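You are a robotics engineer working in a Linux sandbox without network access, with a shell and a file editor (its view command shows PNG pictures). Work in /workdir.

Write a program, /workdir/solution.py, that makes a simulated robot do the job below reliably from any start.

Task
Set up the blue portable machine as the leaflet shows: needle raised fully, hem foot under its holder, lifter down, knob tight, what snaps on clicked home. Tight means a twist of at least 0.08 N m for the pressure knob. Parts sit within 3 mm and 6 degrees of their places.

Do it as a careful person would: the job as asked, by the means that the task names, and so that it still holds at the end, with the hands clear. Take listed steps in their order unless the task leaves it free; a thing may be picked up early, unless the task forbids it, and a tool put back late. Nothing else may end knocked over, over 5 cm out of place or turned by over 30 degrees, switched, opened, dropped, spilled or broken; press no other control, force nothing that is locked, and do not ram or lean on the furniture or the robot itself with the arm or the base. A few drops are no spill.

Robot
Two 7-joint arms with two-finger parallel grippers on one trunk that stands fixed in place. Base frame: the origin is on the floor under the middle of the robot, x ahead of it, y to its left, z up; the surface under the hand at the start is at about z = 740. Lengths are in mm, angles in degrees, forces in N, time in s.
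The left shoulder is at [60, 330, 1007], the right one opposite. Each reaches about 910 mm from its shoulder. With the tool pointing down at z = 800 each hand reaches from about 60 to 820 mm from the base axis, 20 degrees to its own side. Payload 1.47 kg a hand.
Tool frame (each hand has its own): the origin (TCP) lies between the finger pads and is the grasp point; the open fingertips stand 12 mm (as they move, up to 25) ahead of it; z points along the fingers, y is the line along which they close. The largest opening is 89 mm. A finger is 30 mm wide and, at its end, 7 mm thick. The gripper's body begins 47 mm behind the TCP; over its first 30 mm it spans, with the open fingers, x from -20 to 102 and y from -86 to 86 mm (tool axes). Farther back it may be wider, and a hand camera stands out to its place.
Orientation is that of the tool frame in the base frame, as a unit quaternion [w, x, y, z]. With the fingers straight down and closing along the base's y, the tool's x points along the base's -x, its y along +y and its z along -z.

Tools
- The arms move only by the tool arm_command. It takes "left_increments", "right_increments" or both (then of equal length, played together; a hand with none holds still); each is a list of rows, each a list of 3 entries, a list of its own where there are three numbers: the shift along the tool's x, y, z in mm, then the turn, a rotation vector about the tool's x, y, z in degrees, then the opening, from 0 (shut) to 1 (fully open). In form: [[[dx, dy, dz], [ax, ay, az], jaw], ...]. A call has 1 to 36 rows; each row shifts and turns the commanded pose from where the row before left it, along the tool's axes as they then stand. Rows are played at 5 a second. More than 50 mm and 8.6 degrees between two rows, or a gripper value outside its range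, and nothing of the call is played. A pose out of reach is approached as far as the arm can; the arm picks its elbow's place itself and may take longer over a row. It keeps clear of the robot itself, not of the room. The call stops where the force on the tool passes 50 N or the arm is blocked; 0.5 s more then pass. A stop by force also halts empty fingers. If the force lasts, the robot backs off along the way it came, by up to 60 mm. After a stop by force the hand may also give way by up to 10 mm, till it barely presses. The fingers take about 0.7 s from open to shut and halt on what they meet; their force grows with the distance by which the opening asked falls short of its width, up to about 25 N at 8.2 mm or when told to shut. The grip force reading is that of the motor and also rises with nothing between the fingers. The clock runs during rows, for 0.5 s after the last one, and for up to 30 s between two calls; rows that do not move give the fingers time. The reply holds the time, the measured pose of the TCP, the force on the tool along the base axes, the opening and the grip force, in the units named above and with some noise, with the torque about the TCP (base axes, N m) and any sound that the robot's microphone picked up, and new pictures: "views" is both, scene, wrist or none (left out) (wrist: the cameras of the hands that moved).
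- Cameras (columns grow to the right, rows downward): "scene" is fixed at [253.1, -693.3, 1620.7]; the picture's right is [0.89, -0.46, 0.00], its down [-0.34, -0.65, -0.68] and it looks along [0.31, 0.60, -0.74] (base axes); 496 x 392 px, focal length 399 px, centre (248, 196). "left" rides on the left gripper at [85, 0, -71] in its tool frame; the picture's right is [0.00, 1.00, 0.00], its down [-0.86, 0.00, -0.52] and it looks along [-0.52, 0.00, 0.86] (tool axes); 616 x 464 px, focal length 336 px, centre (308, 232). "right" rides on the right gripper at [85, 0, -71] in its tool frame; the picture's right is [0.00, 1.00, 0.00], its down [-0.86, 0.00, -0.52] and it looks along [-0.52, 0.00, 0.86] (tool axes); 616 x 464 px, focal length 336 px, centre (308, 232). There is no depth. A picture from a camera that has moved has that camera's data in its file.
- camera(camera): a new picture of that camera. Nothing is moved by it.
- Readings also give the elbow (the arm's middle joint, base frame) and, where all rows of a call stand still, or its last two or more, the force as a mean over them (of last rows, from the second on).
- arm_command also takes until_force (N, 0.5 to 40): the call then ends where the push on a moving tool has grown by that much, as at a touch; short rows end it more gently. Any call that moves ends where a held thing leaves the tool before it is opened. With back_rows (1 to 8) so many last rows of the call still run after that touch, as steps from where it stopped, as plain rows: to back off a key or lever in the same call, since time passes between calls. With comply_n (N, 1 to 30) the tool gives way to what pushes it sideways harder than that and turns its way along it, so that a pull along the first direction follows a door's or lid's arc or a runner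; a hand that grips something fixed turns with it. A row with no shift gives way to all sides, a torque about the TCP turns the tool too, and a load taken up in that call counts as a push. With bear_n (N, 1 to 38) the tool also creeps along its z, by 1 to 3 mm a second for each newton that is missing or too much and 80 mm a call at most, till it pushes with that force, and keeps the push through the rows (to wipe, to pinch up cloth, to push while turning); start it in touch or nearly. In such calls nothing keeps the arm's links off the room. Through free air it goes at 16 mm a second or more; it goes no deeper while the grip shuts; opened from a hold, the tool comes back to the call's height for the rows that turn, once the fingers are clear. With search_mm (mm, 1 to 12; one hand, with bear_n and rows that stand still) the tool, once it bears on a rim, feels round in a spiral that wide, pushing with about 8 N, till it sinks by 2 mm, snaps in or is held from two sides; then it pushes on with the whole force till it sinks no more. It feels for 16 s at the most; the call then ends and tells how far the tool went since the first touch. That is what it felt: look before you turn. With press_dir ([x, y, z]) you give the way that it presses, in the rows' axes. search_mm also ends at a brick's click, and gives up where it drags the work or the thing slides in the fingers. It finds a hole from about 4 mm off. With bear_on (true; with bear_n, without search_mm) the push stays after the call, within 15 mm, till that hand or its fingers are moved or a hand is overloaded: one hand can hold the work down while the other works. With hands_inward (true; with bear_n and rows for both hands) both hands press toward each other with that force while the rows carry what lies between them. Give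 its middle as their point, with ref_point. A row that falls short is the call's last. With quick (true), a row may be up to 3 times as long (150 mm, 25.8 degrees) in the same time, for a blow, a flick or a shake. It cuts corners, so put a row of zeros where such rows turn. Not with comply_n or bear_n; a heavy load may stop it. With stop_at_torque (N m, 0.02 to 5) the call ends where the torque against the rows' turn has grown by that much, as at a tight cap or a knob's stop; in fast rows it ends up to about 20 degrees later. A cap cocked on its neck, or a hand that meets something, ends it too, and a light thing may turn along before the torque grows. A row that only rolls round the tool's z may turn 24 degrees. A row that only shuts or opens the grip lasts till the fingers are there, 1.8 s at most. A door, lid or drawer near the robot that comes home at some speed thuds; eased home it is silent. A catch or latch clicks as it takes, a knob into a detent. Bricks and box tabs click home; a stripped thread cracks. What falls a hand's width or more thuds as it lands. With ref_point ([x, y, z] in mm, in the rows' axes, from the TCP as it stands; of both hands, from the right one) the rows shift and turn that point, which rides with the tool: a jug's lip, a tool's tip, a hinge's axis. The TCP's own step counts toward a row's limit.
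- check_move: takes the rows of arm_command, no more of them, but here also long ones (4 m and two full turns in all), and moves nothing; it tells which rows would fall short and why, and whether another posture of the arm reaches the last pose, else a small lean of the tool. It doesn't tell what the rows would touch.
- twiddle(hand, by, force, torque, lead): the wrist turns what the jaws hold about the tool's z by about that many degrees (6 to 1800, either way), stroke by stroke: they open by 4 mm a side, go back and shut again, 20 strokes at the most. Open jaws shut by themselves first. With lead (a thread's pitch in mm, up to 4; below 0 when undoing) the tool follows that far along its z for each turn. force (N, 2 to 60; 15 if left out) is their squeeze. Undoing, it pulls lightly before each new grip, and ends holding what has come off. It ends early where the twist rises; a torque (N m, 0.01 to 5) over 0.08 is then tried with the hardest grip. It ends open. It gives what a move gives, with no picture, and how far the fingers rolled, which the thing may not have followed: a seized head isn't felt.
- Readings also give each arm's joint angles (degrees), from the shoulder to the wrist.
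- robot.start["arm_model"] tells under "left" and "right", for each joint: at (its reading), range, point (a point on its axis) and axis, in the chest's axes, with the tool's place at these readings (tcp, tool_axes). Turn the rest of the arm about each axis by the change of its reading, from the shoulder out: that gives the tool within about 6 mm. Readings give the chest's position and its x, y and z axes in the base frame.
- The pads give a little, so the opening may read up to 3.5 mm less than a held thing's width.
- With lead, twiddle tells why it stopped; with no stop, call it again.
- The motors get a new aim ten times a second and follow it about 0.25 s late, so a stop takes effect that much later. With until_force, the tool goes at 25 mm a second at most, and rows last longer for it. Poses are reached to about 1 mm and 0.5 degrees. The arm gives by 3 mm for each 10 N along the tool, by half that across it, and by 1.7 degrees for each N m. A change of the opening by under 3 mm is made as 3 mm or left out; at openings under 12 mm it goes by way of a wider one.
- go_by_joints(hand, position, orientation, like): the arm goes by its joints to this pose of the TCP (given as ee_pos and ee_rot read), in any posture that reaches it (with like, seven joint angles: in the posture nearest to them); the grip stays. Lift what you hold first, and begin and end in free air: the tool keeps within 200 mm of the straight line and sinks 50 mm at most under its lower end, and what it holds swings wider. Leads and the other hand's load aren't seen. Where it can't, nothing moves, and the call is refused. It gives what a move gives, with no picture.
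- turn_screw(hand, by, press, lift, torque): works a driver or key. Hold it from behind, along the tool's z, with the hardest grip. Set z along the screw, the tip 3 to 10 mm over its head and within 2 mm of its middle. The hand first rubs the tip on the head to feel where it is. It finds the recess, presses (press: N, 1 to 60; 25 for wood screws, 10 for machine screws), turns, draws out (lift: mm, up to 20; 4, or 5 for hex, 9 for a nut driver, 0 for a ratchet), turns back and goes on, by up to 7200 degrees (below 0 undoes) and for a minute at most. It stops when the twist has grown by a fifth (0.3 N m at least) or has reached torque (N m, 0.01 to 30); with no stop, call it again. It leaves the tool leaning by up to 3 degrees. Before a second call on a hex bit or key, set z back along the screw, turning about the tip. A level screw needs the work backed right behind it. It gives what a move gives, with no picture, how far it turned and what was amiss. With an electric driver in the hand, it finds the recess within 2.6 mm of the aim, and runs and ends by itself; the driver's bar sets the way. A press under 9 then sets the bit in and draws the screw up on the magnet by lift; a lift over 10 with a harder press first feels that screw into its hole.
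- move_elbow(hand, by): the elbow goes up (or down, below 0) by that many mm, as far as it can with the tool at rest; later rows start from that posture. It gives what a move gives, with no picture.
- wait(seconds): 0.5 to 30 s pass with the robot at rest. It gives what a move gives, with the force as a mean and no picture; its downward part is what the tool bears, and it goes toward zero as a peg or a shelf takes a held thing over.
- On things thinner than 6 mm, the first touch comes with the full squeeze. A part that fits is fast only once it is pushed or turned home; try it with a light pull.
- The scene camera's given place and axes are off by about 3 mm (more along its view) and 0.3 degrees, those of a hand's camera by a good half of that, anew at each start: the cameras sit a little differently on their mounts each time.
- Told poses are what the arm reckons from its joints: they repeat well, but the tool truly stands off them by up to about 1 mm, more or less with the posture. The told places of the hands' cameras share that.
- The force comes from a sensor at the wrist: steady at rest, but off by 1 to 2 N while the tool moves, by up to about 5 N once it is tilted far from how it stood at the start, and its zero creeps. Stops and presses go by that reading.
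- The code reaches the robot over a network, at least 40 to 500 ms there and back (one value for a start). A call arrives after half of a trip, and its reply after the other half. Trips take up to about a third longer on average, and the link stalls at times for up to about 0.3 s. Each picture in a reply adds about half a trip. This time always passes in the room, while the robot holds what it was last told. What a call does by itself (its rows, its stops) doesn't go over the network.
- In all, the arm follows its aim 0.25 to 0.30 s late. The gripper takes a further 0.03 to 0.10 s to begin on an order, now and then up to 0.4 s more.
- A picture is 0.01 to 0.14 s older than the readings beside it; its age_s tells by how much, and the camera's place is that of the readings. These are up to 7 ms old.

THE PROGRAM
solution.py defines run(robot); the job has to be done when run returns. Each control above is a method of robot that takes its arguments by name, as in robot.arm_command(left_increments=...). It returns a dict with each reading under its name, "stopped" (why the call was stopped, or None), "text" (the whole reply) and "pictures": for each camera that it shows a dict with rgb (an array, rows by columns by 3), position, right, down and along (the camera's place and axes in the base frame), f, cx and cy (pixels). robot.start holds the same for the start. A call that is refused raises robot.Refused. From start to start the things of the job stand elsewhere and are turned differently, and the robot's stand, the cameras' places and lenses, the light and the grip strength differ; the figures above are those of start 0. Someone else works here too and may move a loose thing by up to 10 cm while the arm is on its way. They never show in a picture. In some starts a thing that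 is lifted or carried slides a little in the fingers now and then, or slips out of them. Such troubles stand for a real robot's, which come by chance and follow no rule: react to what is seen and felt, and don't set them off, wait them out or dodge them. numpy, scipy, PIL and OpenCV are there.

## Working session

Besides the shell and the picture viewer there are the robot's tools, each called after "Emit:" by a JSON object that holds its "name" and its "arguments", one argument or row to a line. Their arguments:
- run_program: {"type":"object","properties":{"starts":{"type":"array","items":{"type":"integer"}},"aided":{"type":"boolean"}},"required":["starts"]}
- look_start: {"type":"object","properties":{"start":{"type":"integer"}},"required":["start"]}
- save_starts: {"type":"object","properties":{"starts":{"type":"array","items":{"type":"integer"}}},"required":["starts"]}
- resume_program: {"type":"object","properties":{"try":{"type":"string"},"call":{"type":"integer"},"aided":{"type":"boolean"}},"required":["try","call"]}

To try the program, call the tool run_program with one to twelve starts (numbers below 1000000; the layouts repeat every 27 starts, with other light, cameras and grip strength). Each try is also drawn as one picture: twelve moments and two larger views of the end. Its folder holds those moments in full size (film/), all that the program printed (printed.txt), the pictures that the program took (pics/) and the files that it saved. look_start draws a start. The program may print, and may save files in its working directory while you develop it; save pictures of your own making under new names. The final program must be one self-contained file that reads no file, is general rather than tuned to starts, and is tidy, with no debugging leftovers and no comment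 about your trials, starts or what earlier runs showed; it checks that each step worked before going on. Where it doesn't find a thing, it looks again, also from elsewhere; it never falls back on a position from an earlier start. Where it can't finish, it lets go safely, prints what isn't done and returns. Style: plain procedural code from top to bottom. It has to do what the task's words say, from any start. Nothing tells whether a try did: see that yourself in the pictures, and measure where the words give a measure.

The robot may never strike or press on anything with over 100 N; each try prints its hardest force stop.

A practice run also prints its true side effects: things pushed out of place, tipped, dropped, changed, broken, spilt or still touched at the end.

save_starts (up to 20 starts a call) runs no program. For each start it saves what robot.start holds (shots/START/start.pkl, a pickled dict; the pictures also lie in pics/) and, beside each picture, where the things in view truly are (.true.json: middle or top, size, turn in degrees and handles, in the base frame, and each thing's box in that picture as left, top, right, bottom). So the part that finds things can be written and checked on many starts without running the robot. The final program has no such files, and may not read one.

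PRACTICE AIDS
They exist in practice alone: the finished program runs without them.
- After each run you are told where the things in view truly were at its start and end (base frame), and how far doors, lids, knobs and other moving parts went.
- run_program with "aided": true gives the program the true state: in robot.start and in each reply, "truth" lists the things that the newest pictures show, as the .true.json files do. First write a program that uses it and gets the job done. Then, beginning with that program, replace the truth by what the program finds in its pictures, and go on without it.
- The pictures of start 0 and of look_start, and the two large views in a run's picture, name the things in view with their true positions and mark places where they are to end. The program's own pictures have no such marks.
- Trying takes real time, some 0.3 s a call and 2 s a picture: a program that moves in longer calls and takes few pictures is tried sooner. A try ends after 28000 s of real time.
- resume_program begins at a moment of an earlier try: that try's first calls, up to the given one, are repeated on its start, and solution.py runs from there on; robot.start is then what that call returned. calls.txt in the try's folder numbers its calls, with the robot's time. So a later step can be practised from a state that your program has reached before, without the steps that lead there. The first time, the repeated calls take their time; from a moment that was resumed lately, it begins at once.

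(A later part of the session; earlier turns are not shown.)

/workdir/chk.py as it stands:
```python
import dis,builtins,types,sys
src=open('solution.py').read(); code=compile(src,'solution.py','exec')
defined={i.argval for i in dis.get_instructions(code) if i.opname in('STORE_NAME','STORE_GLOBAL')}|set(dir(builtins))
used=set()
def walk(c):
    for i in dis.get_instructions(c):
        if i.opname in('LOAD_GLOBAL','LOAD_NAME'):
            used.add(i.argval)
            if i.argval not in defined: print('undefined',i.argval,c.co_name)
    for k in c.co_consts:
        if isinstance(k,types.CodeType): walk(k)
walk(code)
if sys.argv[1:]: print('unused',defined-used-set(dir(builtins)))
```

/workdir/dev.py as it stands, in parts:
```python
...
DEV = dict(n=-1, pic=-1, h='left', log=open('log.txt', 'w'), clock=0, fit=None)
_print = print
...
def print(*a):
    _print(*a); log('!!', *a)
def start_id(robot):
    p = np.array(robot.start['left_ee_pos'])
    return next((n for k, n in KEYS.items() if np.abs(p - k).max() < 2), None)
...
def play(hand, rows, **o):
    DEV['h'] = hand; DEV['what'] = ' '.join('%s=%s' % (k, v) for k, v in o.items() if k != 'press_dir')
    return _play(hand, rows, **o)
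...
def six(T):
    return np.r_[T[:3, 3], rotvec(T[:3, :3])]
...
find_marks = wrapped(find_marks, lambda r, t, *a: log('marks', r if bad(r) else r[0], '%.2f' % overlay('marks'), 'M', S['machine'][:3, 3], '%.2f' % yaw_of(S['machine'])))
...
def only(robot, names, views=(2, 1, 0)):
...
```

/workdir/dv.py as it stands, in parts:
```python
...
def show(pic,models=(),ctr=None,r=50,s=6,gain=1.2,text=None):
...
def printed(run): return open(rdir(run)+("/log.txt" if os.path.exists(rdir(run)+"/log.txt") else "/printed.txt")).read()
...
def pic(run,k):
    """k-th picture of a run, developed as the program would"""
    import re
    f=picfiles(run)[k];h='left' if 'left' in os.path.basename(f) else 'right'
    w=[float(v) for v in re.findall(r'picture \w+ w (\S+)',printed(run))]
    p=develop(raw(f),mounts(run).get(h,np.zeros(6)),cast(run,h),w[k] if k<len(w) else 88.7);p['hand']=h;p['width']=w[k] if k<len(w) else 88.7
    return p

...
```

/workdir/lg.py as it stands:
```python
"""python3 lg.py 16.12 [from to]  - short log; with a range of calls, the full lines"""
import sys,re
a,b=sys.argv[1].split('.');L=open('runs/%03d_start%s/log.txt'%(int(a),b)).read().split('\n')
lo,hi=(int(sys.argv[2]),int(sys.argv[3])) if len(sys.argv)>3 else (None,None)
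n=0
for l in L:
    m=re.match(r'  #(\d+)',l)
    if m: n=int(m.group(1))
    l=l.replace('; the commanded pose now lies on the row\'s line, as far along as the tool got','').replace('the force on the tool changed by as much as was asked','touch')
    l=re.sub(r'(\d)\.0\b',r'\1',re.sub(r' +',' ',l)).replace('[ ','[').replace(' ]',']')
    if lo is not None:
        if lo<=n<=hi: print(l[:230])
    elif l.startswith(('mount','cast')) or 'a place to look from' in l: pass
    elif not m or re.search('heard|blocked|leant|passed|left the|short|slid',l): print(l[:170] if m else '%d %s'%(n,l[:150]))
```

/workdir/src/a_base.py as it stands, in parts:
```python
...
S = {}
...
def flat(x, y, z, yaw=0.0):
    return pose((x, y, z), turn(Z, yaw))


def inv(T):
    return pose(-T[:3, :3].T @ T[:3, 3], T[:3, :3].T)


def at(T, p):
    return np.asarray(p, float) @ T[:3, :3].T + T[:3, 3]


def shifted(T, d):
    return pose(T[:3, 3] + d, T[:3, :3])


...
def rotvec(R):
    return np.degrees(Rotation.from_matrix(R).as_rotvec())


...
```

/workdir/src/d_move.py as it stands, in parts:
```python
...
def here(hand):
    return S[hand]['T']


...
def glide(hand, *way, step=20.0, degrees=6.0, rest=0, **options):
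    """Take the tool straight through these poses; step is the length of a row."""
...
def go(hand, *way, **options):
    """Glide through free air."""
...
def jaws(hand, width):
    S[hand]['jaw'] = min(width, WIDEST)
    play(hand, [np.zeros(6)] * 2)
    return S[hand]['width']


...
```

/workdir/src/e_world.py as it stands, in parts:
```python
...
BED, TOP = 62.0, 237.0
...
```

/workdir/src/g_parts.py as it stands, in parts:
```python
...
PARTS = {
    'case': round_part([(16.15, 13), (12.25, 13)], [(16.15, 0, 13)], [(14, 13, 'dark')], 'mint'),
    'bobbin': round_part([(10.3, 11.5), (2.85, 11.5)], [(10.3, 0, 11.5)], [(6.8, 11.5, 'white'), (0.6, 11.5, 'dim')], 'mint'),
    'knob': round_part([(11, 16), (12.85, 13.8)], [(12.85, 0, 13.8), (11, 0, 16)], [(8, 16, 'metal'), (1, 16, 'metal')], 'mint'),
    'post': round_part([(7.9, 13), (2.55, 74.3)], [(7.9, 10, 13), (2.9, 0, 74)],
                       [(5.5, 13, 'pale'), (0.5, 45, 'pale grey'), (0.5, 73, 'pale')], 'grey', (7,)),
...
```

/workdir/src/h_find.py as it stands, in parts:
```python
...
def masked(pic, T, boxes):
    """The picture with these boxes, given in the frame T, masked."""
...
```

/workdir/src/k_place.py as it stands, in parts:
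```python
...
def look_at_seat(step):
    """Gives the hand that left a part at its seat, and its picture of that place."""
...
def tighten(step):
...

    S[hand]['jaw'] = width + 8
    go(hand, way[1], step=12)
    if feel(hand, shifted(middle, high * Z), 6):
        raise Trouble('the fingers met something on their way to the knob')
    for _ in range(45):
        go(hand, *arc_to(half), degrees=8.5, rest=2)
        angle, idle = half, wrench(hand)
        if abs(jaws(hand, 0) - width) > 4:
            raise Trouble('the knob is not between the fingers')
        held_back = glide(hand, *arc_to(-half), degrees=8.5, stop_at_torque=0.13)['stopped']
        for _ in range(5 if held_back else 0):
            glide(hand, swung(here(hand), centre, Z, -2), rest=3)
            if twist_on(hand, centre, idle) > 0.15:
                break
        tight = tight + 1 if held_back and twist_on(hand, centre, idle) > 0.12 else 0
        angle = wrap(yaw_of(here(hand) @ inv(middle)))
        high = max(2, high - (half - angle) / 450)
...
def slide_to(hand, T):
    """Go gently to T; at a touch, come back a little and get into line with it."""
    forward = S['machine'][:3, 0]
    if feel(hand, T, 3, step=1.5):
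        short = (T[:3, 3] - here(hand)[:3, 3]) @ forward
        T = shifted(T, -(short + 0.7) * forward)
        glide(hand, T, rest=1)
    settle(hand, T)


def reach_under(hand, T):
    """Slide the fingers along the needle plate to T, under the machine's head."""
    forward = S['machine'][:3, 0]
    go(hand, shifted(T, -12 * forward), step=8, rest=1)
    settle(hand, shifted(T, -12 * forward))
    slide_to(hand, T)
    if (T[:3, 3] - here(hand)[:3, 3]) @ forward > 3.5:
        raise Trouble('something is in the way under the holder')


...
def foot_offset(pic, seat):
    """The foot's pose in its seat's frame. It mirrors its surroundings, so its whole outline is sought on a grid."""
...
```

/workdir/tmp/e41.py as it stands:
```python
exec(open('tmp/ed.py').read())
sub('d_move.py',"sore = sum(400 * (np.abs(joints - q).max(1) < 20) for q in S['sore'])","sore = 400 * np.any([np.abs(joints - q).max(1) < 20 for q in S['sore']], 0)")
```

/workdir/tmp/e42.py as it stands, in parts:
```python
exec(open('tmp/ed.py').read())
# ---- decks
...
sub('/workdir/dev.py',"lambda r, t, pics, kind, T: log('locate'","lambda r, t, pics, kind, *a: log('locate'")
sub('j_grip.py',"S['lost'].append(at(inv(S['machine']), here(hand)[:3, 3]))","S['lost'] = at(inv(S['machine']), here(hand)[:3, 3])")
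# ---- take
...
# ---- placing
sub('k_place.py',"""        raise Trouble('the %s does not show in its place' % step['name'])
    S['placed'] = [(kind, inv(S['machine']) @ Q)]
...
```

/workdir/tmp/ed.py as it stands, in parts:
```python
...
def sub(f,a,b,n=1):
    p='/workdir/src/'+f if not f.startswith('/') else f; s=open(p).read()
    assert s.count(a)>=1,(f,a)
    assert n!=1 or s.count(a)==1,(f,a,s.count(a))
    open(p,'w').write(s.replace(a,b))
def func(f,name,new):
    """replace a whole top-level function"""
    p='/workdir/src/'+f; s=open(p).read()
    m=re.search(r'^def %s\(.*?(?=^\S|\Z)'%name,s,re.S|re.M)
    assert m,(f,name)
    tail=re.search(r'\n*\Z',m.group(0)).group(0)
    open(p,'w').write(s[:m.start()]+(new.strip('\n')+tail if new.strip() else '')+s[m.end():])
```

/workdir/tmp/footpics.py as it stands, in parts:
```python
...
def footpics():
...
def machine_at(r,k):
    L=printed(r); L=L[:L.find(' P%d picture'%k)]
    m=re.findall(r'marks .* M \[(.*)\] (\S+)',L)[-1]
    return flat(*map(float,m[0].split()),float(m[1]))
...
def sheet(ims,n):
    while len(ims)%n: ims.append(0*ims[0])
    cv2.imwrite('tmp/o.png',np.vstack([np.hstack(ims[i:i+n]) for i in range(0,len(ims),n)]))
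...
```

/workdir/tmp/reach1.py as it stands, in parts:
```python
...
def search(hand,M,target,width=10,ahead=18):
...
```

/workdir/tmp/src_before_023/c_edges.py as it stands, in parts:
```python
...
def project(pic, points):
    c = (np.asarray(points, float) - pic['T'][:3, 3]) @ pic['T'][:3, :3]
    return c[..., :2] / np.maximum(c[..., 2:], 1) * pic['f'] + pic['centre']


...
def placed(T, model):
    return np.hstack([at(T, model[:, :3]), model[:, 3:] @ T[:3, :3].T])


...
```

```bash
cd /workdir && python3 lg.py 36.31 69 108 | cut -c1-110 | grep -v -e begin_at -e marks; python3 lg.py 36.8 87 118 | cut -c1-110 | grep -v -e begin_at -e marks; cat > tmp/t16.py <<'E'
exec(open('tmp/footpics.py').read())
import sys
ims=[]
for r in sys.argv[1:]:
    L=printed(r); ls=L.split('\n')
    for i,l in enumerate(ls):
        if l.startswith('foot offset'):
            k=int(re.search(r'P(\d+) pic',ls[i-2]).group(1)); p=pic(r,k); M=machine_at(r,k+1); seat=M@flat(46.2,0,BED)
            m=re.search(r'\[(.*)\]',l); v=np.array(m.group(1).split(),float) if m else np.zeros(6)
            ims.append(show(p,[placed(seat@flat(v[0],v[1],0,v[5]),PARTS['foot']['edges'])[::3]],ctr=project(p,at(seat,(-2,0,0))),r=50,s=3.5,text='%s %d'%(r,k)))
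sheet(ims,4)
E
python3 tmp/t16.py 36.31 36.8 36.33 36.18
```

```text
 #69 t125 r [607.4 35.7 824.5] F [-1.3 -0.5 1.2] tz -0.01 w 14.4 
 #70 t126 r [607.1 34.4 824.4] F [-1.4 -0.5 1.1] tz 0.00 w 14.4 
 #71 t128 r [607.3 35.8 824.6] F [-1.6 -0.5 0.9] tz 0.00 w 14.4 
 #72 t129 r [607.2 34.9 824.4] F [-1.4 -0.3 0.9] tz -0.00 w 14.4 
 #73 t130 r [607.9 34.8 824.2] F [-0.9 -0.6 0.8] tz -0.00 w 14.4 
 #74 t132 r [607.6 35. 823.8] F [-1.4 -0.6 0.9] tz -0.00 w 14.4 
 #75 t134 r [618.7 34.7 824.2] F [-1.4 -0.6 0.9] tz -0.01 w 14.4 until_force=3 
 #76 t136 r [619.8 35.7 825.2] F [-1.6 0.1 0.9] tz 0.00 w 14.4 
 #77 t137 r [618.5 34.9 824.2] F [-1.3 -0.2 0.9] tz 0.00 w 14.4 
 #78 t138 r [619.7 35. 824.1] F [-1.1 -0.2 1.] tz -0.01 w 14.4 
 #79 t140 r [618.8 35. 824.8] F [-1.5 -0.6 0.9] tz -0.01 w 14.4 
 #80 t141 r [620.1 34.7 823.9] F [-1.6 -0.4 1.] tz -0.00 w 14.4 
 #81 t142 r [619.7 34.4 824.5] F [-1.3 -0.3 1.2] tz -0.01 w 17.6 
 #82 t145 r [590.2 36.1 830.8] F [-1. 0.1 0.8] tz -0.01 w 17.6 
 #83 t146 r [561.7 33.4 846.9] F [-1. -0.5 0.6] tz -0.01 w 17.6 
 #84 t148 r [562. 33.7 846.8] F [-1.2 -0.2 0.5] tz -0.01 w 17.6 
 #85 P13 picture right w 17.6
foot offset [-1. -1.5 0. 0. 0. 0.]
 #86 t151 r [587.7 35.7 831.1] F [-1.3 -0.4 1.3] tz -0.00 w 21.6 
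 #87 t152 r [607.2 35.2 825.5] F [-1.3 0. 1.1] tz -0.01 w 21.6 
 #88 t154 r [607. 34.7 823.2] F [-1.3 -0.2 1.7] tz -0.00 w 21.6 until_force=3 stopped in row 4 (right hand): t
 #89 t156 r [606.7 34.9 824.2] F [-1.5 -0.3 1.1] tz -0.01 w 21.6 
 #90 t157 r [606.1 35.6 823.4] F [-1.5 -0.4 0.8] tz -0.01 w 21.6 
 #91 t158 r [607.1 35.5 824.7] F [-1.2 -0.2 0.9] tz -0.01 w 21.6 
 #92 t160 r [606.9 34.4 824.6] F [-1.2 -0.3 0.8] tz -0.01 w 21.6 
 #93 t161 r [607.1 35.5 823.6] F [-1.5 -0.3 1.] tz -0.01 w 21.6 
 #94 t162 r [606.8 34.5 823.6] F [-1.6 0. 1.] tz -0.00 w 21.6 
 #95 t165 r [618.6 35.3 824.] F [-1.2 -0.5 1.1] tz -0.01 w 21.6 until_force=3 
 #96 t166 r [618.3 35.6 825.2] F [-1.3 -0.4 0.9] tz -0.01 w 21.6 
 #97 t168 r [618.6 35.7 824.3] F [-1.5 -0.1 0.9] tz -0.00 w 21.6 
 #98 t169 r [618.3 34.8 824.2] F [-1.8 -0.3 1.] tz 0.00 w 21.6 
 #99 t170 r [619.2 34.6 824.] F [-1.7 -0.2 1.1] tz 0.01 w 21.6 
 #100 t172 r [619.2 34.6 824.] F [-1.8 -0.3 1.] tz -0.00 w 21.6 
 #101 t173 r [618.2 35. 824.5] F [-1.3 0.3 1.6] tz -0.01 w 6.1 
 #102 t175 r [618.1 35. 824.5] F [-1.6 -0.6 1.5] tz -0.00 w 17.9 
 #103 t177 r [588.5 34.9 830.4] F [-1.7 -0.4 1.5] tz -0.01 w 17.9 
 #104 t179 r [561.3 34.5 847.4] F [-1.2 -0.5 0.7] tz -0.02 w 17.9 
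 #105 t180 r [561.6 34.4 847.4] F [-1.5 -0.3 0.8] tz -0.01 w 17.9 
 #106 P14 picture right w 17.9
foot offset the foot does not show in its place
!! Trying again: the foot does not show in its place
 #107 t184 r [489. -19. 887.7] F [-1.2 -0.5 1.] tz 0.00 w 17.9 travel 
 #108 t188 r [439.9 -313.1 1129.9] F [-0.6 0.7 0.] tz 0.00 w 17.9 heard: thud
 #87 t140 r [638.5 85.2 830.7] F [0.2 -0.3 -3.8] tz -0.01 w 21.2 
 #88 t142 r [657.5 85. 824.8] F [0.1 -0.5 -3.9] tz 0.01 w 21.2 
 #89 t144 r [657.5 84.9 822.5] F [0.2 -0.4 -3.3] tz 0.00 w 21.2 until_force=3 stopped in row 4 (right hand): t
 #90 t145 r [657.4 84.6 823.4] F [0. -0.4 -3.8] tz -0.00 w 21.2 
 #91 t146 r [657.2 84.4 823.8] F [0.1 -0.5 -3.7] tz -0.00 w 21.2 
 #92 t147 r [657.3 84.4 823.9] F [0.1 -0.6 -3.6] tz 0.00 w 21.2 
 #93 t148 r [658. 85.9 823.2] F [0.2 -0.6 -3.9] tz -0.01 w 21.2 
 #94 t150 r [657.3 84.8 823.3] F [0.2 -0.5 -3.9] tz 0.00 w 21.2 
 #95 t151 r [657.2 84.7 823.1] F [0.1 -0.5 -3.7] tz -0.00 w 21.2 
 #96 t153 r [668.9 85. 823.5] F [0.2 -0.6 -4.] tz -0.00 w 21.2 until_force=3 
 #97 t154 r [670.1 84.2 824.5] F [0.2 -0.8 -4.] tz 0.00 w 21.2 
 #98 t156 r [669.3 84.9 823.5] F [0.1 -0.6 -3.9] tz -0.01 w 21.2 
 #99 t157 r [669.3 85. 823.6] F [0.1 0.1 -3.5] tz -0.01 w 6 
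 #100 t158 r [669.3 85. 823.6] F [0.1 -0.6 -4.] tz 0.00 w 17.9 
 #101 t161 r [638.7 85.3 830.6] F [0.2 -0.6 -3.8] tz 0.00 w 17.9 
 #102 t162 r [612.3 86.1 845.8] F [0. -0.6 -3.9] tz -0.01 w 17.9 
 #103 t163 r [612.5 86.9 846.1] F [0. -0.6 -3.5] tz -0.01 w 17.9 
 #104 P14 picture right w 17.9
foot offset [2. -2.5 0. 0. 0. 10.]
 #105 t166 r [638. 84.3 830.4] F [-0.1 -0.8 -3.8] tz 0.00 w 23.9 
 #106 t167 r [657.9 84.7 825.6] F [0. -0.6 -3.8] tz -0.01 w 23.9 
 #107 t169 r [657.6 85.1 822.3] F [0.4 -0.5 -3.3] tz -0.02 w 23.9 until_force=3 stopped in row 4 (right hand):
 #108 t170 r [657. 84.1 823.3] F [0.1 -0.7 -3.9] tz -0.00 w 23.9 
 #109 t171 r [657.9 84.4 823.4] F [0.3 -0.5 -3.8] tz -0.01 w 23.9 
 #110 t172 r [657.7 84.5 823.4] F [0. -0.5 -4.1] tz -0.00 w 23.9 
 #111 t174 r [668.2 84.5 823.] F [0. -0.5 -3.9] tz -0.00 w 23.9 until_force=3 
 #112 t176 r [669. 83.6 823.1] F [0.1 -0.5 -4.] tz -0.00 w 23.9 
 #113 t177 r [669.6 84.4 823.] F [0. -0.6 -3.8] tz -0.01 w 23.9 
 #114 t178 r [669.6 84.8 823.5] F [0.2 0.2 -2.9] tz 0.01 w 6 
 #115 t180 r [669.5 84.7 823.4] F [0.1 -0.6 -3.8] tz -0.01 w 17.9 
 #116 t182 r [637.2 84.6 830.] F [0.1 -0.6 -3.9] tz 0.00 w 17.9 
 #117 t183 r [612.9 87.8 846.6] F [0.1 -0.6 -3.7] tz -0.01 w 17.9 
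 #118 t184 r [613.2 88. 846.6] F [0.3 -0.7 -3.5] tz -0.01 w 17.9 
```

View /workdir/tmp/o.png

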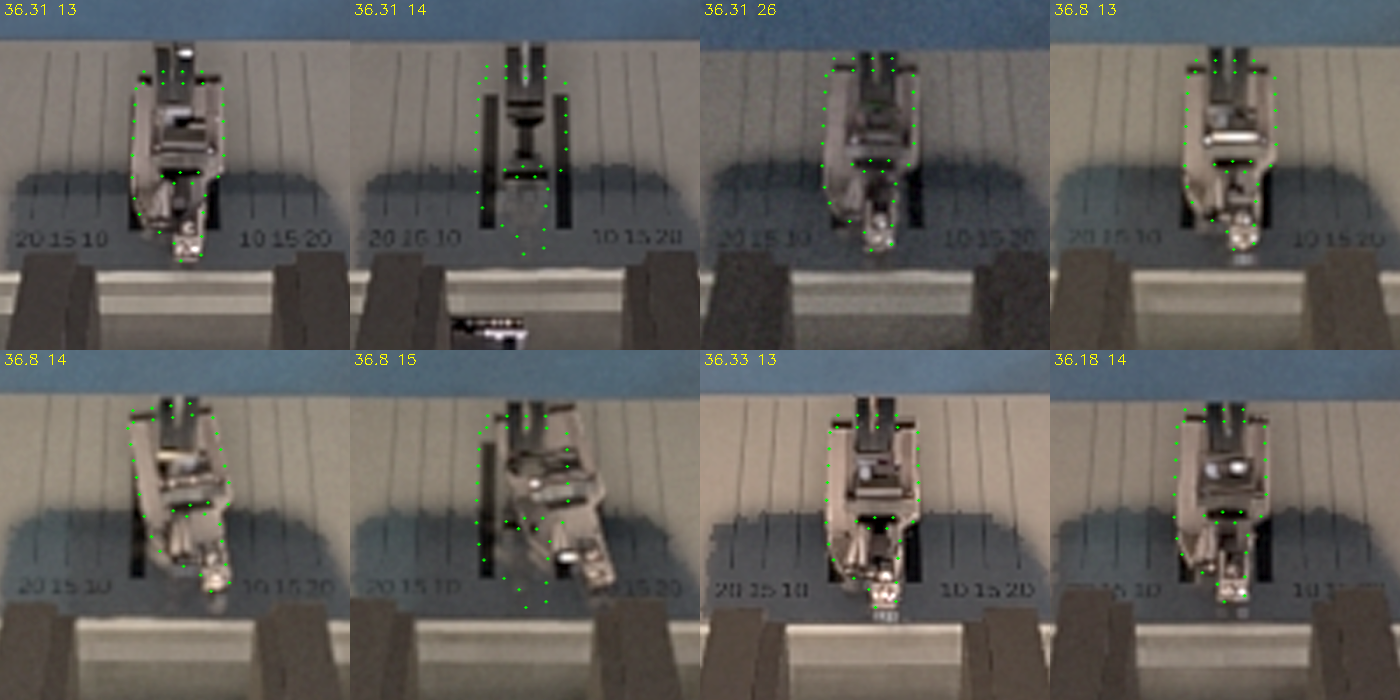

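```bash
cd /workdir && cat > tmp/e43.py <<'E'
exec(open('tmp/ed.py').read())
sub('j_grip.py',"""    jaws(hand, 0)
    S[hand]['held'] = dict(""","""    if jaws(hand, 0) > 11 and kind == 'foot':
        G = shifted(G, 0.22 * (S[hand]['width'] - 11) * Y)
    S[hand]['held'] = dict(""")
func('d_move.py','settle','''
def settle(hand, T, loose=0 * X):
    """Bring the tool, which is close by, to T within a few tenths of a millimetre, unless something resists.

    Along the direction loose, and in its turn, it then need not be as exact."""
    idle = S[hand]['force']
    for _ in range(8 if loose.any() else 5):
        D = inv(here(hand)) @ T
        miss, off = np.r_[D[:3, 3], rotvec(D[:3, :3])], T[:3, 3] - here(hand)[:3, 3]
        error = np.abs(np.r_[off - 0.6 * (off @ loose) * loose, 0.5 * miss[3:]]).max()
        if not 0.35 < error < 3.5 or np.linalg.norm(S[hand]['force'] - idle) > 2.5:
            return
        play(hand, [0.6 * miss, np.zeros(6)])
''')
sub('k_place.py',"""        glide(hand, T, rest=1)
    settle(hand, T)
""","""        glide(hand, T, rest=1)
    settle(hand, T, forward)
""")
sub('k_place.py',"""    go(hand, shifted(T, -12 * forward), step=8, rest=1)
    settle(hand, shifted(T, -12 * forward))
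""","""    go(hand, shifted(T, -12 * forward), step=8, rest=2)
""")
E
python3 tmp/e43.py; cat > x11.py <<'E'

OFFS = [(0, 2.0, 0), (0, -2.0, 0), (0, 2.7, 0), (-3.0, 0, 0), (0, -1.0, 8), (0, -2.8, 0)]
STARTS = {1: 0, 2: 1, 10: 2, 4: 3, 6: 4, 18: 5}
_reach_under = reach_under
def reach_under(hand, T):
    seat = S['machine'] @ flat(46.2, 0, BED); x, y, a = DEV['off']
    _reach_under(hand, seat @ flat(x, y, 0, a) @ inv(seat) @ T)
def set_straight(step):
    hand, pic = look_at_seat(step)
    find_marks(masked(pic, S['machine'] @ step['seat'], [(-24, 24, -11, 11, 0, 5)]), step['seat'][:3, 3], 0.25)
    print('asked', DEV['off'], 'seen', six(foot_offset(pic, S['machine'] @ step['seat'])))
def run(robot):
    global TRIES
    TRIES = 1
    DEV['off'] = OFFS[STARTS[start_id(robot)]]
    only(robot, ['raise_needle', 'hem foot', 'lower_lifter'], (0,))
    _print('clicks', S['clicks'])
E
python3 build.py dev.py x11.py; python3 chk.py
```

```text
(no output)
```

Emit:
{"name": "run_program", "arguments": {
  "starts": [1,2,10,4,6,18]
}}

```text
start 1: the program ran to its end; ended at 154 s after 106 calls; force stops 0; side effects: none; picture: runs/037_start1/film.png
truly, at the start (base frame, mm): bobbin case middle [570.0, 382.0, 750.0], turned -111.0 degrees; wound bobbin middle [535.0, 320.0, 750.0], turned -111.0 degrees; bed extension middle [405.0, 31.0, 765.0], turned -92.0 degrees; rolled hem foot middle [500.0, 410.0, 758.0], turned -111.0 degrees; spool felt middle [578.0, -271.0, 754.0], turned -107.0 degrees; cotton reel middle [698.0, -307.0, 765.0], turned -107.0 degrees; spool felt middle [559.0, -333.0, 754.0], turned -107.0 degrees; cotton reel middle [679.0, -369.0, 765.0], turned -107.0 degrees; hook cover middle [623.0, 440.0, 753.0], turned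 -96.0 degrees; unwound bobbin middle [479.0, 342.0, 750.0], turned -111.0 degrees; pressure knob middle [577.0, 285.0, 752.0], turned -111.0 degrees; spool post middle [755.0, -324.0, 784.0], turned -107.0 degrees; spool cap middle [637.0, -289.0, 751.0], turned -107.0 degrees; spool post middle [741.0, -372.0, 784.0], turned -107.0 degrees; spool cap middle [619.0, -351.0, 751.0], turned -107.0 degrees; foot lifter middle [611.0, 23.0, 890.0], turned to 0.1 degrees (shut 0.0, open 50.0)
truly, at the end (base frame, mm): bobbin case middle [570.0, 382.0, 750.0], turned -111.0 degrees; bed extension middle [405.0, 31.0, 765.0], turned -92.0 degrees; rolled hem foot middle [639.0, 86.0, 805.0], turned -91.0 degrees; spool felt middle [578.0, -271.0, 754.0], turned -107.0 degrees; cotton reel middle [698.0, -307.0, 765.0], turned -107.0 degrees; spool felt middle [559.0, -333.0, 754.0], turned -107.0 degrees; cotton reel middle [679.0, -369.0, 765.0], turned -107.0 degrees; hook cover middle [623.0, 440.0, 753.0], turned -96.0 degrees; pressure knob middle [577.0, 285.0, 752.0], turned -111.0 degrees; spool post middle [755.0, -324.0, 784.0], turned -107.0 degrees; spool cap middle [637.0, -289.0, 751.0], turned -107.0 degrees; spool post middle [741.0, -372.0, 784.0], turned -107.0 degrees; spool cap middle [619.0, -351.0, 751.0], turned -107.0 degrees; balance wheel middle [647.0, -189.0, 926.0], turned to 99.0 degrees (shut 0.0, open 200.0); hook parts tray middle [566.0, 345.0, 748.0], turned -111.0 degrees; foot holder middle [650.0, 85.0, 832.0], slid to 9.0 (shut 0.0, open 9.0)
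truly, parts that move: foot lifter turns from 0 (shut) to 50 (open) degrees: 0.1 at the start, 0.1 to 49.9 on the way, 49.9 at the end; balance wheel turns from 0 (shut) to 200 (open) degrees: -0 at the start, -0 to 99 on the way, 99 at the end; foot holder slides from 0 (shut) to 9 (open) mm: 0 at the start, 0 to 9 on the way, 9 at the end
asked (0, 2.0, 0) seen [-1.  1.  0.  0.  0.  0.]

















































































































































































































































































































































































































































































































































































































































































































































































































































































































































































































































































































































































































































































































































































































































































































































































































































































































































































































































































































































































































































































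clicks 1

start 2: the program ran to its end; ended at 150 s after 93 calls; force stops 0; side effects: none; picture: runs/037_start2/film.png
truly, at the start (base frame, mm): bobbin case middle [539.0, 267.0, 750.0], turned -56.0 degrees; wound bobbin middle [569.0, 203.0, 750.0], turned -56.0 degrees; bed extension middle [396.0, -153.0, 765.0], turned 109.0 degrees; rolled hem foot middle [475.0, 225.0, 758.0], turned -56.0 degrees; spool felt middle [529.0, -337.0, 754.0], turned -94.0 degrees; cotton reel middle [654.0, -346.0, 765.0], turned -94.0 degrees; spool felt middle [525.0, -402.0, 754.0], turned -94.0 degrees; cotton reel middle [649.0, -411.0, 765.0], turned -94.0 degrees; hook cover middle [421.0, 286.0, 752.0], turned 68.0 degrees; unwound bobbin middle [520.0, 169.0, 750.0], turned -56.0 degrees; pressure knob middle [622.0, 218.0, 752.0], turned -56.0 degrees; spool post middle [714.0, -350.0, 784.0], turned -94.0 degrees; spool cap middle [591.0, -341.0, 751.0], turned -94.0 degrees; spool post middle [710.0, -400.0, 784.0], turned -94.0 degrees; spool cap middle [587.0, -406.0, 751.0], turned -94.0 degrees; foot lifter middle [611.0, -77.0, 890.0], turned to 0.1 degrees (shut 0.0, open 50.0)
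truly, at the end (base frame, mm): bobbin case middle [539.0, 267.0, 750.0], turned -56.0 degrees; wound bobbin middle [569.0, 203.0, 750.0], turned -56.0 degrees; bed extension middle [396.0, -153.0, 765.0], turned 109.0 degrees; rolled hem foot middle [640.0, -16.0, 805.0], turned -90.0 degrees; spool felt middle [529.0, -337.0, 754.0], turned -94.0 degrees; cotton reel middle [654.0, -346.0, 765.0], turned -94.0 degrees; spool felt middle [525.0, -402.0, 754.0], turned -94.0 degrees; cotton reel middle [649.0, -411.0, 765.0], turned -94.0 degrees; hook cover middle [421.0, 286.0, 752.0], turned 68.0 degrees; unwound bobbin middle [520.0, 169.0, 750.0], turned -56.0 degrees; pressure knob middle [622.0, 218.0, 752.0], turned -56.0 degrees; spool post middle [714.0, -350.0, 784.0], turned -94.0 degrees; spool cap middle [591.0, -341.0, 751.0], turned -94.0 degrees; spool post middle [710.0, -400.0, 784.0], turned -94.0 degrees; spool cap middle [587.0, -406.0, 751.0], turned -94.0 degrees; balance wheel middle [647.0, -290.0, 926.0], turned to 98.9 degrees (shut 0.0, open 200.0)
truly, parts that move: foot lifter turns from 0 (shut) to 50 (open) degrees: 0.1 at the start, 0.1 to 36.8 on the way, 36.2 at the end; balance wheel turns from 0 (shut) to 200 (open) degrees: -0 at the start, -0 to 98.9 on the way, 98.9 at the end; foot holder slides from 0 (shut) to 9 (open) mm: 0 at the start, 0 to 0 on the way, 0 at the end
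asked (0, -2.0, 0) seen [ 1. -2.  0.  0.  0.  0.]
Not done: lower_lifter the lifter does not go all the way down

















































































































































































































































































































































































































































































































































































































































































































































































































































































































































































































































































































































































































































































































































































































































































































































































































































































































































































































































































































































































































































































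clicks 0

start 10: the program ran to its end; ended at 188 s after 99 calls; force stops 0; side effects: none; picture: runs/037_start10/film.png
truly, at the start (base frame, mm): bobbin case middle [549.0, 313.0, 750.0], turned -83.0 degrees; wound bobbin middle [547.0, 243.0, 750.0], turned -83.0 degrees; bed extension middle [427.0, -97.0, 765.0], turned -177.0 degrees; rolled hem foot middle [473.0, 305.0, 758.0], turned -83.0 degrees; spool felt middle [586.0, -315.0, 754.0], turned -105.0 degrees; cotton reel middle [706.0, -348.0, 765.0], turned -105.0 degrees; spool felt middle [569.0, -377.0, 754.0], turned -105.0 degrees; cotton reel middle [689.0, -410.0, 765.0], turned -105.0 degrees; hook cover middle [827.0, 82.0, 746.0], turned -67.0 degrees; unwound bobbin middle [488.0, 235.0, 750.0], turned -83.0 degrees; pressure knob middle [601.0, 232.0, 752.0], turned -83.0 degrees; spool post middle [764.0, -364.0, 784.0], turned -105.0 degrees; spool cap middle [646.0, -331.0, 751.0], turned -105.0 degrees; spool post middle [751.0, -412.0, 784.0], turned -105.0 degrees; spool cap middle [628.0, -394.0, 751.0], turned -105.0 degrees; foot lifter middle [611.0, -27.0, 890.0], turned to 0.1 degrees (shut 0.0, open 50.0)
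truly, at the end (base frame, mm): bobbin case middle [549.0, 313.0, 750.0], turned -83.0 degrees; wound bobbin middle [547.0, 243.0, 750.0], turned -83.0 degrees; bed extension middle [427.0, -97.0, 765.0], turned -177.0 degrees; rolled hem foot middle [639.0, 38.0, 805.0], turned -90.0 degrees; spool felt middle [586.0, -315.0, 754.0], turned -105.0 degrees; cotton reel middle [706.0, -348.0, 765.0], turned -105.0 degrees; spool felt middle [569.0, -377.0, 754.0], turned -105.0 degrees; cotton reel middle [689.0, -410.0, 765.0], turned -105.0 degrees; hook cover middle [827.0, 82.0, 746.0], turned -67.0 degrees; unwound bobbin middle [488.0, 235.0, 750.0], turned -83.0 degrees; pressure knob middle [601.0, 232.0, 752.0], turned -83.0 degrees; spool post middle [764.0, -364.0, 784.0], turned -105.0 degrees; spool cap middle [646.0, -331.0, 751.0], turned -105.0 degrees; spool post middle [751.0, -412.0, 784.0], turned -105.0 degrees; spool cap middle [628.0, -394.0, 751.0], turned -105.0 degrees; balance wheel middle [648.0, -240.0, 926.0], turned to 99.5 degrees (shut 0.0, open 200.0)
truly, parts that move: foot lifter turns from 0 (shut) to 50 (open) degrees: 0.1 at the start, 0.1 to 36.8 on the way, 36.3 at the end; balance wheel turns from 0 (shut) to 200 (open) degrees: -0 at the start, -0 to 99.5 on the way, 99.5 at the end; foot holder slides from 0 (shut) to 9 (open) mm: 0 at the start, 0 to 0 on the way, 0 at the end
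asked (0, 2.7, 0) seen [-0.5  2.5  0.   0.   0.   0. ]
Not done: lower_lifter the lifter does not go all the way down

















































































































































































































































































































































































































































































































































































































































































































































































































































































































































































































































































































































































































































































































































































































































































































































































































































































































































































































































































































































































































































































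clicks 0

start 4: the program ran to its end; ended at 138 s after 89 calls; force stops 0; side effects: none; picture: runs/037_start4/film.png
truly, at the start (base frame, mm): bobbin case middle [595.0, 290.0, 750.0], turned -90.0 degrees; wound bobbin middle [585.0, 220.0, 750.0], turned -90.0 degrees; bed extension middle [432.0, 64.0, 765.0], turned 171.0 degrees; rolled hem foot middle [519.0, 291.0, 758.0], turned -90.0 degrees; spool felt middle [510.0, -363.0, 754.0], turned -99.0 degrees; cotton reel middle [634.0, -383.0, 765.0], turned -99.0 degrees; spool felt middle [500.0, -427.0, 754.0], turned -99.0 degrees; cotton reel middle [624.0, -447.0, 765.0], turned -99.0 degrees; hook cover middle [317.0, 171.0, 746.0], turned 162.0 degrees; unwound bobbin middle [525.0, 220.0, 750.0], turned -90.0 degrees; pressure knob middle [637.0, 203.0, 752.0], turned -90.0 degrees; spool post middle [693.0, -392.0, 784.0], turned -99.0 degrees; spool cap middle [572.0, -373.0, 751.0], turned -99.0 degrees; spool post middle [685.0, -442.0, 784.0], turned -99.0 degrees; spool cap middle [561.0, -437.0, 751.0], turned -99.0 degrees; foot lifter middle [611.0, -27.0, 890.0], turned to 0.1 degrees (shut 0.0, open 50.0)
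truly, at the end (base frame, mm): bobbin case middle [595.0, 290.0, 750.0], turned -90.0 degrees; wound bobbin middle [585.0, 220.0, 750.0], turned -90.0 degrees; bed extension middle [432.0, 64.0, 765.0], turned 171.0 degrees; rolled hem foot middle [636.0, 36.0, 805.0], turned -89.0 degrees; spool felt middle [510.0, -363.0, 754.0], turned -99.0 degrees; cotton reel middle [634.0, -383.0, 765.0], turned -99.0 degrees; spool felt middle [500.0, -427.0, 754.0], turned -99.0 degrees; cotton reel middle [624.0, -447.0, 765.0], turned -99.0 degrees; hook cover middle [317.0, 171.0, 746.0], turned 162.0 degrees; unwound bobbin middle [525.0, 220.0, 750.0], turned -90.0 degrees; pressure knob middle [637.0, 203.0, 752.0], turned -90.0 degrees; spool post middle [693.0, -392.0, 784.0], turned -99.0 degrees; spool cap middle [572.0, -373.0, 751.0], turned -99.0 degrees; spool post middle [685.0, -442.0, 784.0], turned -99.0 degrees; spool cap middle [561.0, -437.0, 751.0], turned -99.0 degrees; balance wheel middle [648.0, -239.0, 926.0], turned to 98.6 degrees (shut 0.0, open 200.0)
truly, parts that move: foot lifter turns from 0 (shut) to 50 (open) degrees: 0.1 at the start, 0.1 to 40.2 on the way, 39.9 at the end; balance wheel turns from 0 (shut) to 200 (open) degrees: -0 at the start, -0 to 98.6 on the way, 98.6 at the end; foot holder slides from 0 (shut) to 9 (open) mm: 0 at the start, 0 to 0 on the way, 0 at the end
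asked (-3.0, 0, 0) seen [-3.  0.  0.  0.  0.  2.]
Not done: lower_lifter the lifter does not go all the way down

















































































































































































































































































































































































































































































































































































































































































































































































































































































































































































































































































































































































































































































































































































































































































































































































































































































































































































































































































































































































































































































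clicks 0

start 6: the program ran to its end; ended at 159 s after 96 calls; force stops 0; side effects: none; picture: runs/037_start6/film.png
truly, at the start (base frame, mm): bobbin case middle [564.0, 325.0, 750.0], turned -82.0 degrees; wound bobbin middle [564.0, 255.0, 750.0], turned -82.0 degrees; bed extension middle [426.0, -125.0, 765.0], turned 164.0 degrees; rolled hem foot middle [489.0, 316.0, 758.0], turned -82.0 degrees; spool felt middle [442.0, -397.0, 754.0], turned -70.0 degrees; cotton reel middle [559.0, -353.0, 765.0], turned -70.0 degrees; spool felt middle [465.0, -458.0, 754.0], turned -70.0 degrees; cotton reel middle [582.0, -414.0, 765.0], turned -70.0 degrees; hook cover middle [421.0, 35.0, 746.0], turned 2.0 degrees; unwound bobbin middle [504.0, 246.0, 750.0], turned -82.0 degrees; pressure knob middle [618.0, 245.0, 752.0], turned -82.0 degrees; spool post middle [616.0, -332.0, 784.0], turned -70.0 degrees; spool cap middle [500.0, -375.0, 751.0], turned -70.0 degrees; spool post middle [633.0, -379.0, 784.0], turned -70.0 degrees; spool cap middle [523.0, -436.0, 751.0], turned -70.0 degrees; foot lifter middle [611.0, -27.0, 890.0], turned to 0.1 degrees (shut 0.0, open 50.0)
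truly, at the end (base frame, mm): bobbin case middle [564.0, 325.0, 750.0], turned -82.0 degrees; wound bobbin middle [564.0, 255.0, 750.0], turned -82.0 degrees; bed extension middle [426.0, -125.0, 765.0], turned 164.0 degrees; rolled hem foot middle [639.0, 36.0, 805.0], turned -85.0 degrees; spool felt middle [442.0, -397.0, 754.0], turned -70.0 degrees; cotton reel middle [559.0, -353.0, 765.0], turned -70.0 degrees; spool felt middle [465.0, -458.0, 754.0], turned -70.0 degrees; cotton reel middle [582.0, -414.0, 765.0], turned -70.0 degrees; hook cover middle [421.0, 35.0, 746.0], turned 2.0 degrees; unwound bobbin middle [504.0, 246.0, 750.0], turned -82.0 degrees; pressure knob middle [618.0, 245.0, 752.0], turned -82.0 degrees; spool post middle [616.0, -332.0, 784.0], turned -70.0 degrees; spool cap middle [500.0, -375.0, 751.0], turned -70.0 degrees; spool post middle [633.0, -379.0, 784.0], turned -70.0 degrees; spool cap middle [523.0, -436.0, 751.0], turned -70.0 degrees; balance wheel middle [647.0, -239.0, 926.0], turned to 98.3 degrees (shut 0.0, open 200.0)
truly, parts that move: foot lifter turns from 0 (shut) to 50 (open) degrees: 0.1 at the start, 0.1 to 49.9 on the way, 49.9 at the end; balance wheel turns from 0 (shut) to 200 (open) degrees: -0 at the start, -0 to 98.4 on the way, 98.3 at the end; foot holder slides from 0 (shut) to 9 (open) mm: 0 at the start, 0 to 0 on the way, 0 at the end
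asked (0, -1.0, 8) seen [ 0. -1.  0.  0.  0.  8.]

















































































































































































































































































































































































































































































































































































































































































































































































































































































































































































































































































































































































































































































































































































































































































































































































































































































































































































































































































































































































































































































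clicks 1

start 18: the program ran to its end; ended at 194 s after 115 calls; force stops 0; side effects: none; picture: runs/037_start18/film.png
truly, at the start (base frame, mm): bobbin case middle [661.0, 230.0, 750.0], turned -89.0 degrees; wound bobbin middle [652.0, 160.0, 750.0], turned -89.0 degrees; bed extension middle [508.0, -218.0, 765.0], turned -119.0 degrees; rolled hem foot middle [585.0, 231.0, 758.0], turned -89.0 degrees; spool felt middle [626.0, -394.0, 754.0], turned -75.0 degrees; cotton reel middle [746.0, -362.0, 765.0], turned -75.0 degrees; spool felt middle [642.0, -457.0, 754.0], turned -75.0 degrees; cotton reel middle [763.0, -425.0, 765.0], turned -75.0 degrees; hook cover middle [595.0, 351.0, 746.0], turned -165.0 degrees; unwound bobbin middle [592.0, 160.0, 750.0], turned -89.0 degrees; pressure knob middle [704.0, 144.0, 752.0], turned -89.0 degrees; spool post middle [805.0, -347.0, 784.0], turned -75.0 degrees; spool cap middle [686.0, -378.0, 751.0], turned -75.0 degrees; spool post middle [817.0, -396.0, 784.0], turned -75.0 degrees; spool cap middle [702.0, -441.0, 751.0], turned -75.0 degrees; foot lifter middle [661.0, -76.0, 890.0], turned to 0.1 degrees (shut 0.0, open 50.0)
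truly, at the end (base frame, mm): bobbin case middle [661.0, 230.0, 750.0], turned -89.0 degrees; wound bobbin middle [652.0, 160.0, 750.0], turned -89.0 degrees; bed extension middle [508.0, -218.0, 765.0], turned -119.0 degrees; rolled hem foot middle [690.0, -17.0, 805.0], turned -89.0 degrees; spool felt middle [626.0, -394.0, 754.0], turned -75.0 degrees; cotton reel middle [746.0, -362.0, 765.0], turned -75.0 degrees; spool felt middle [642.0, -457.0, 754.0], turned -75.0 degrees; cotton reel middle [763.0, -425.0, 765.0], turned -75.0 degrees; hook cover middle [595.0, 351.0, 746.0], turned -165.0 degrees; unwound bobbin middle [592.0, 160.0, 750.0], turned -89.0 degrees; pressure knob middle [704.0, 144.0, 752.0], turned -89.0 degrees; spool post middle [805.0, -347.0, 784.0], turned -75.0 degrees; spool cap middle [686.0, -378.0, 751.0], turned -75.0 degrees; spool post middle [817.0, -396.0, 784.0], turned -75.0 degrees; spool cap middle [702.0, -441.0, 751.0], turned -75.0 degrees; balance wheel middle [699.0, -289.0, 926.0], turned to 100.7 degrees (shut 0.0, open 200.0)
truly, parts that move: foot lifter turns from 0 (shut) to 50 (open) degrees: 0.1 at the start, 0.1 to 36.9 on the way, 36.3 at the end; balance wheel turns from 0 (shut) to 200 (open) degrees: -0 at the start, -0 to 100.7 on the way, 100.7 at the end; foot holder slides from 0 (shut) to 9 (open) mm: 0 at the start, 0 to 0 on the way, 0 at the end
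asked (0, -2.8, 0) seen [ 0.5 -2.5  0.   0.   0.   0. ]
Not done: lower_lifter the lifter does not go all the way down

















































































































































































































































































































































































































































































































































































































































































































































































































































































































































































































































































































































































































































































































































































































































































































































































































































































































































































































































































































































































































































































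clicks 0
```

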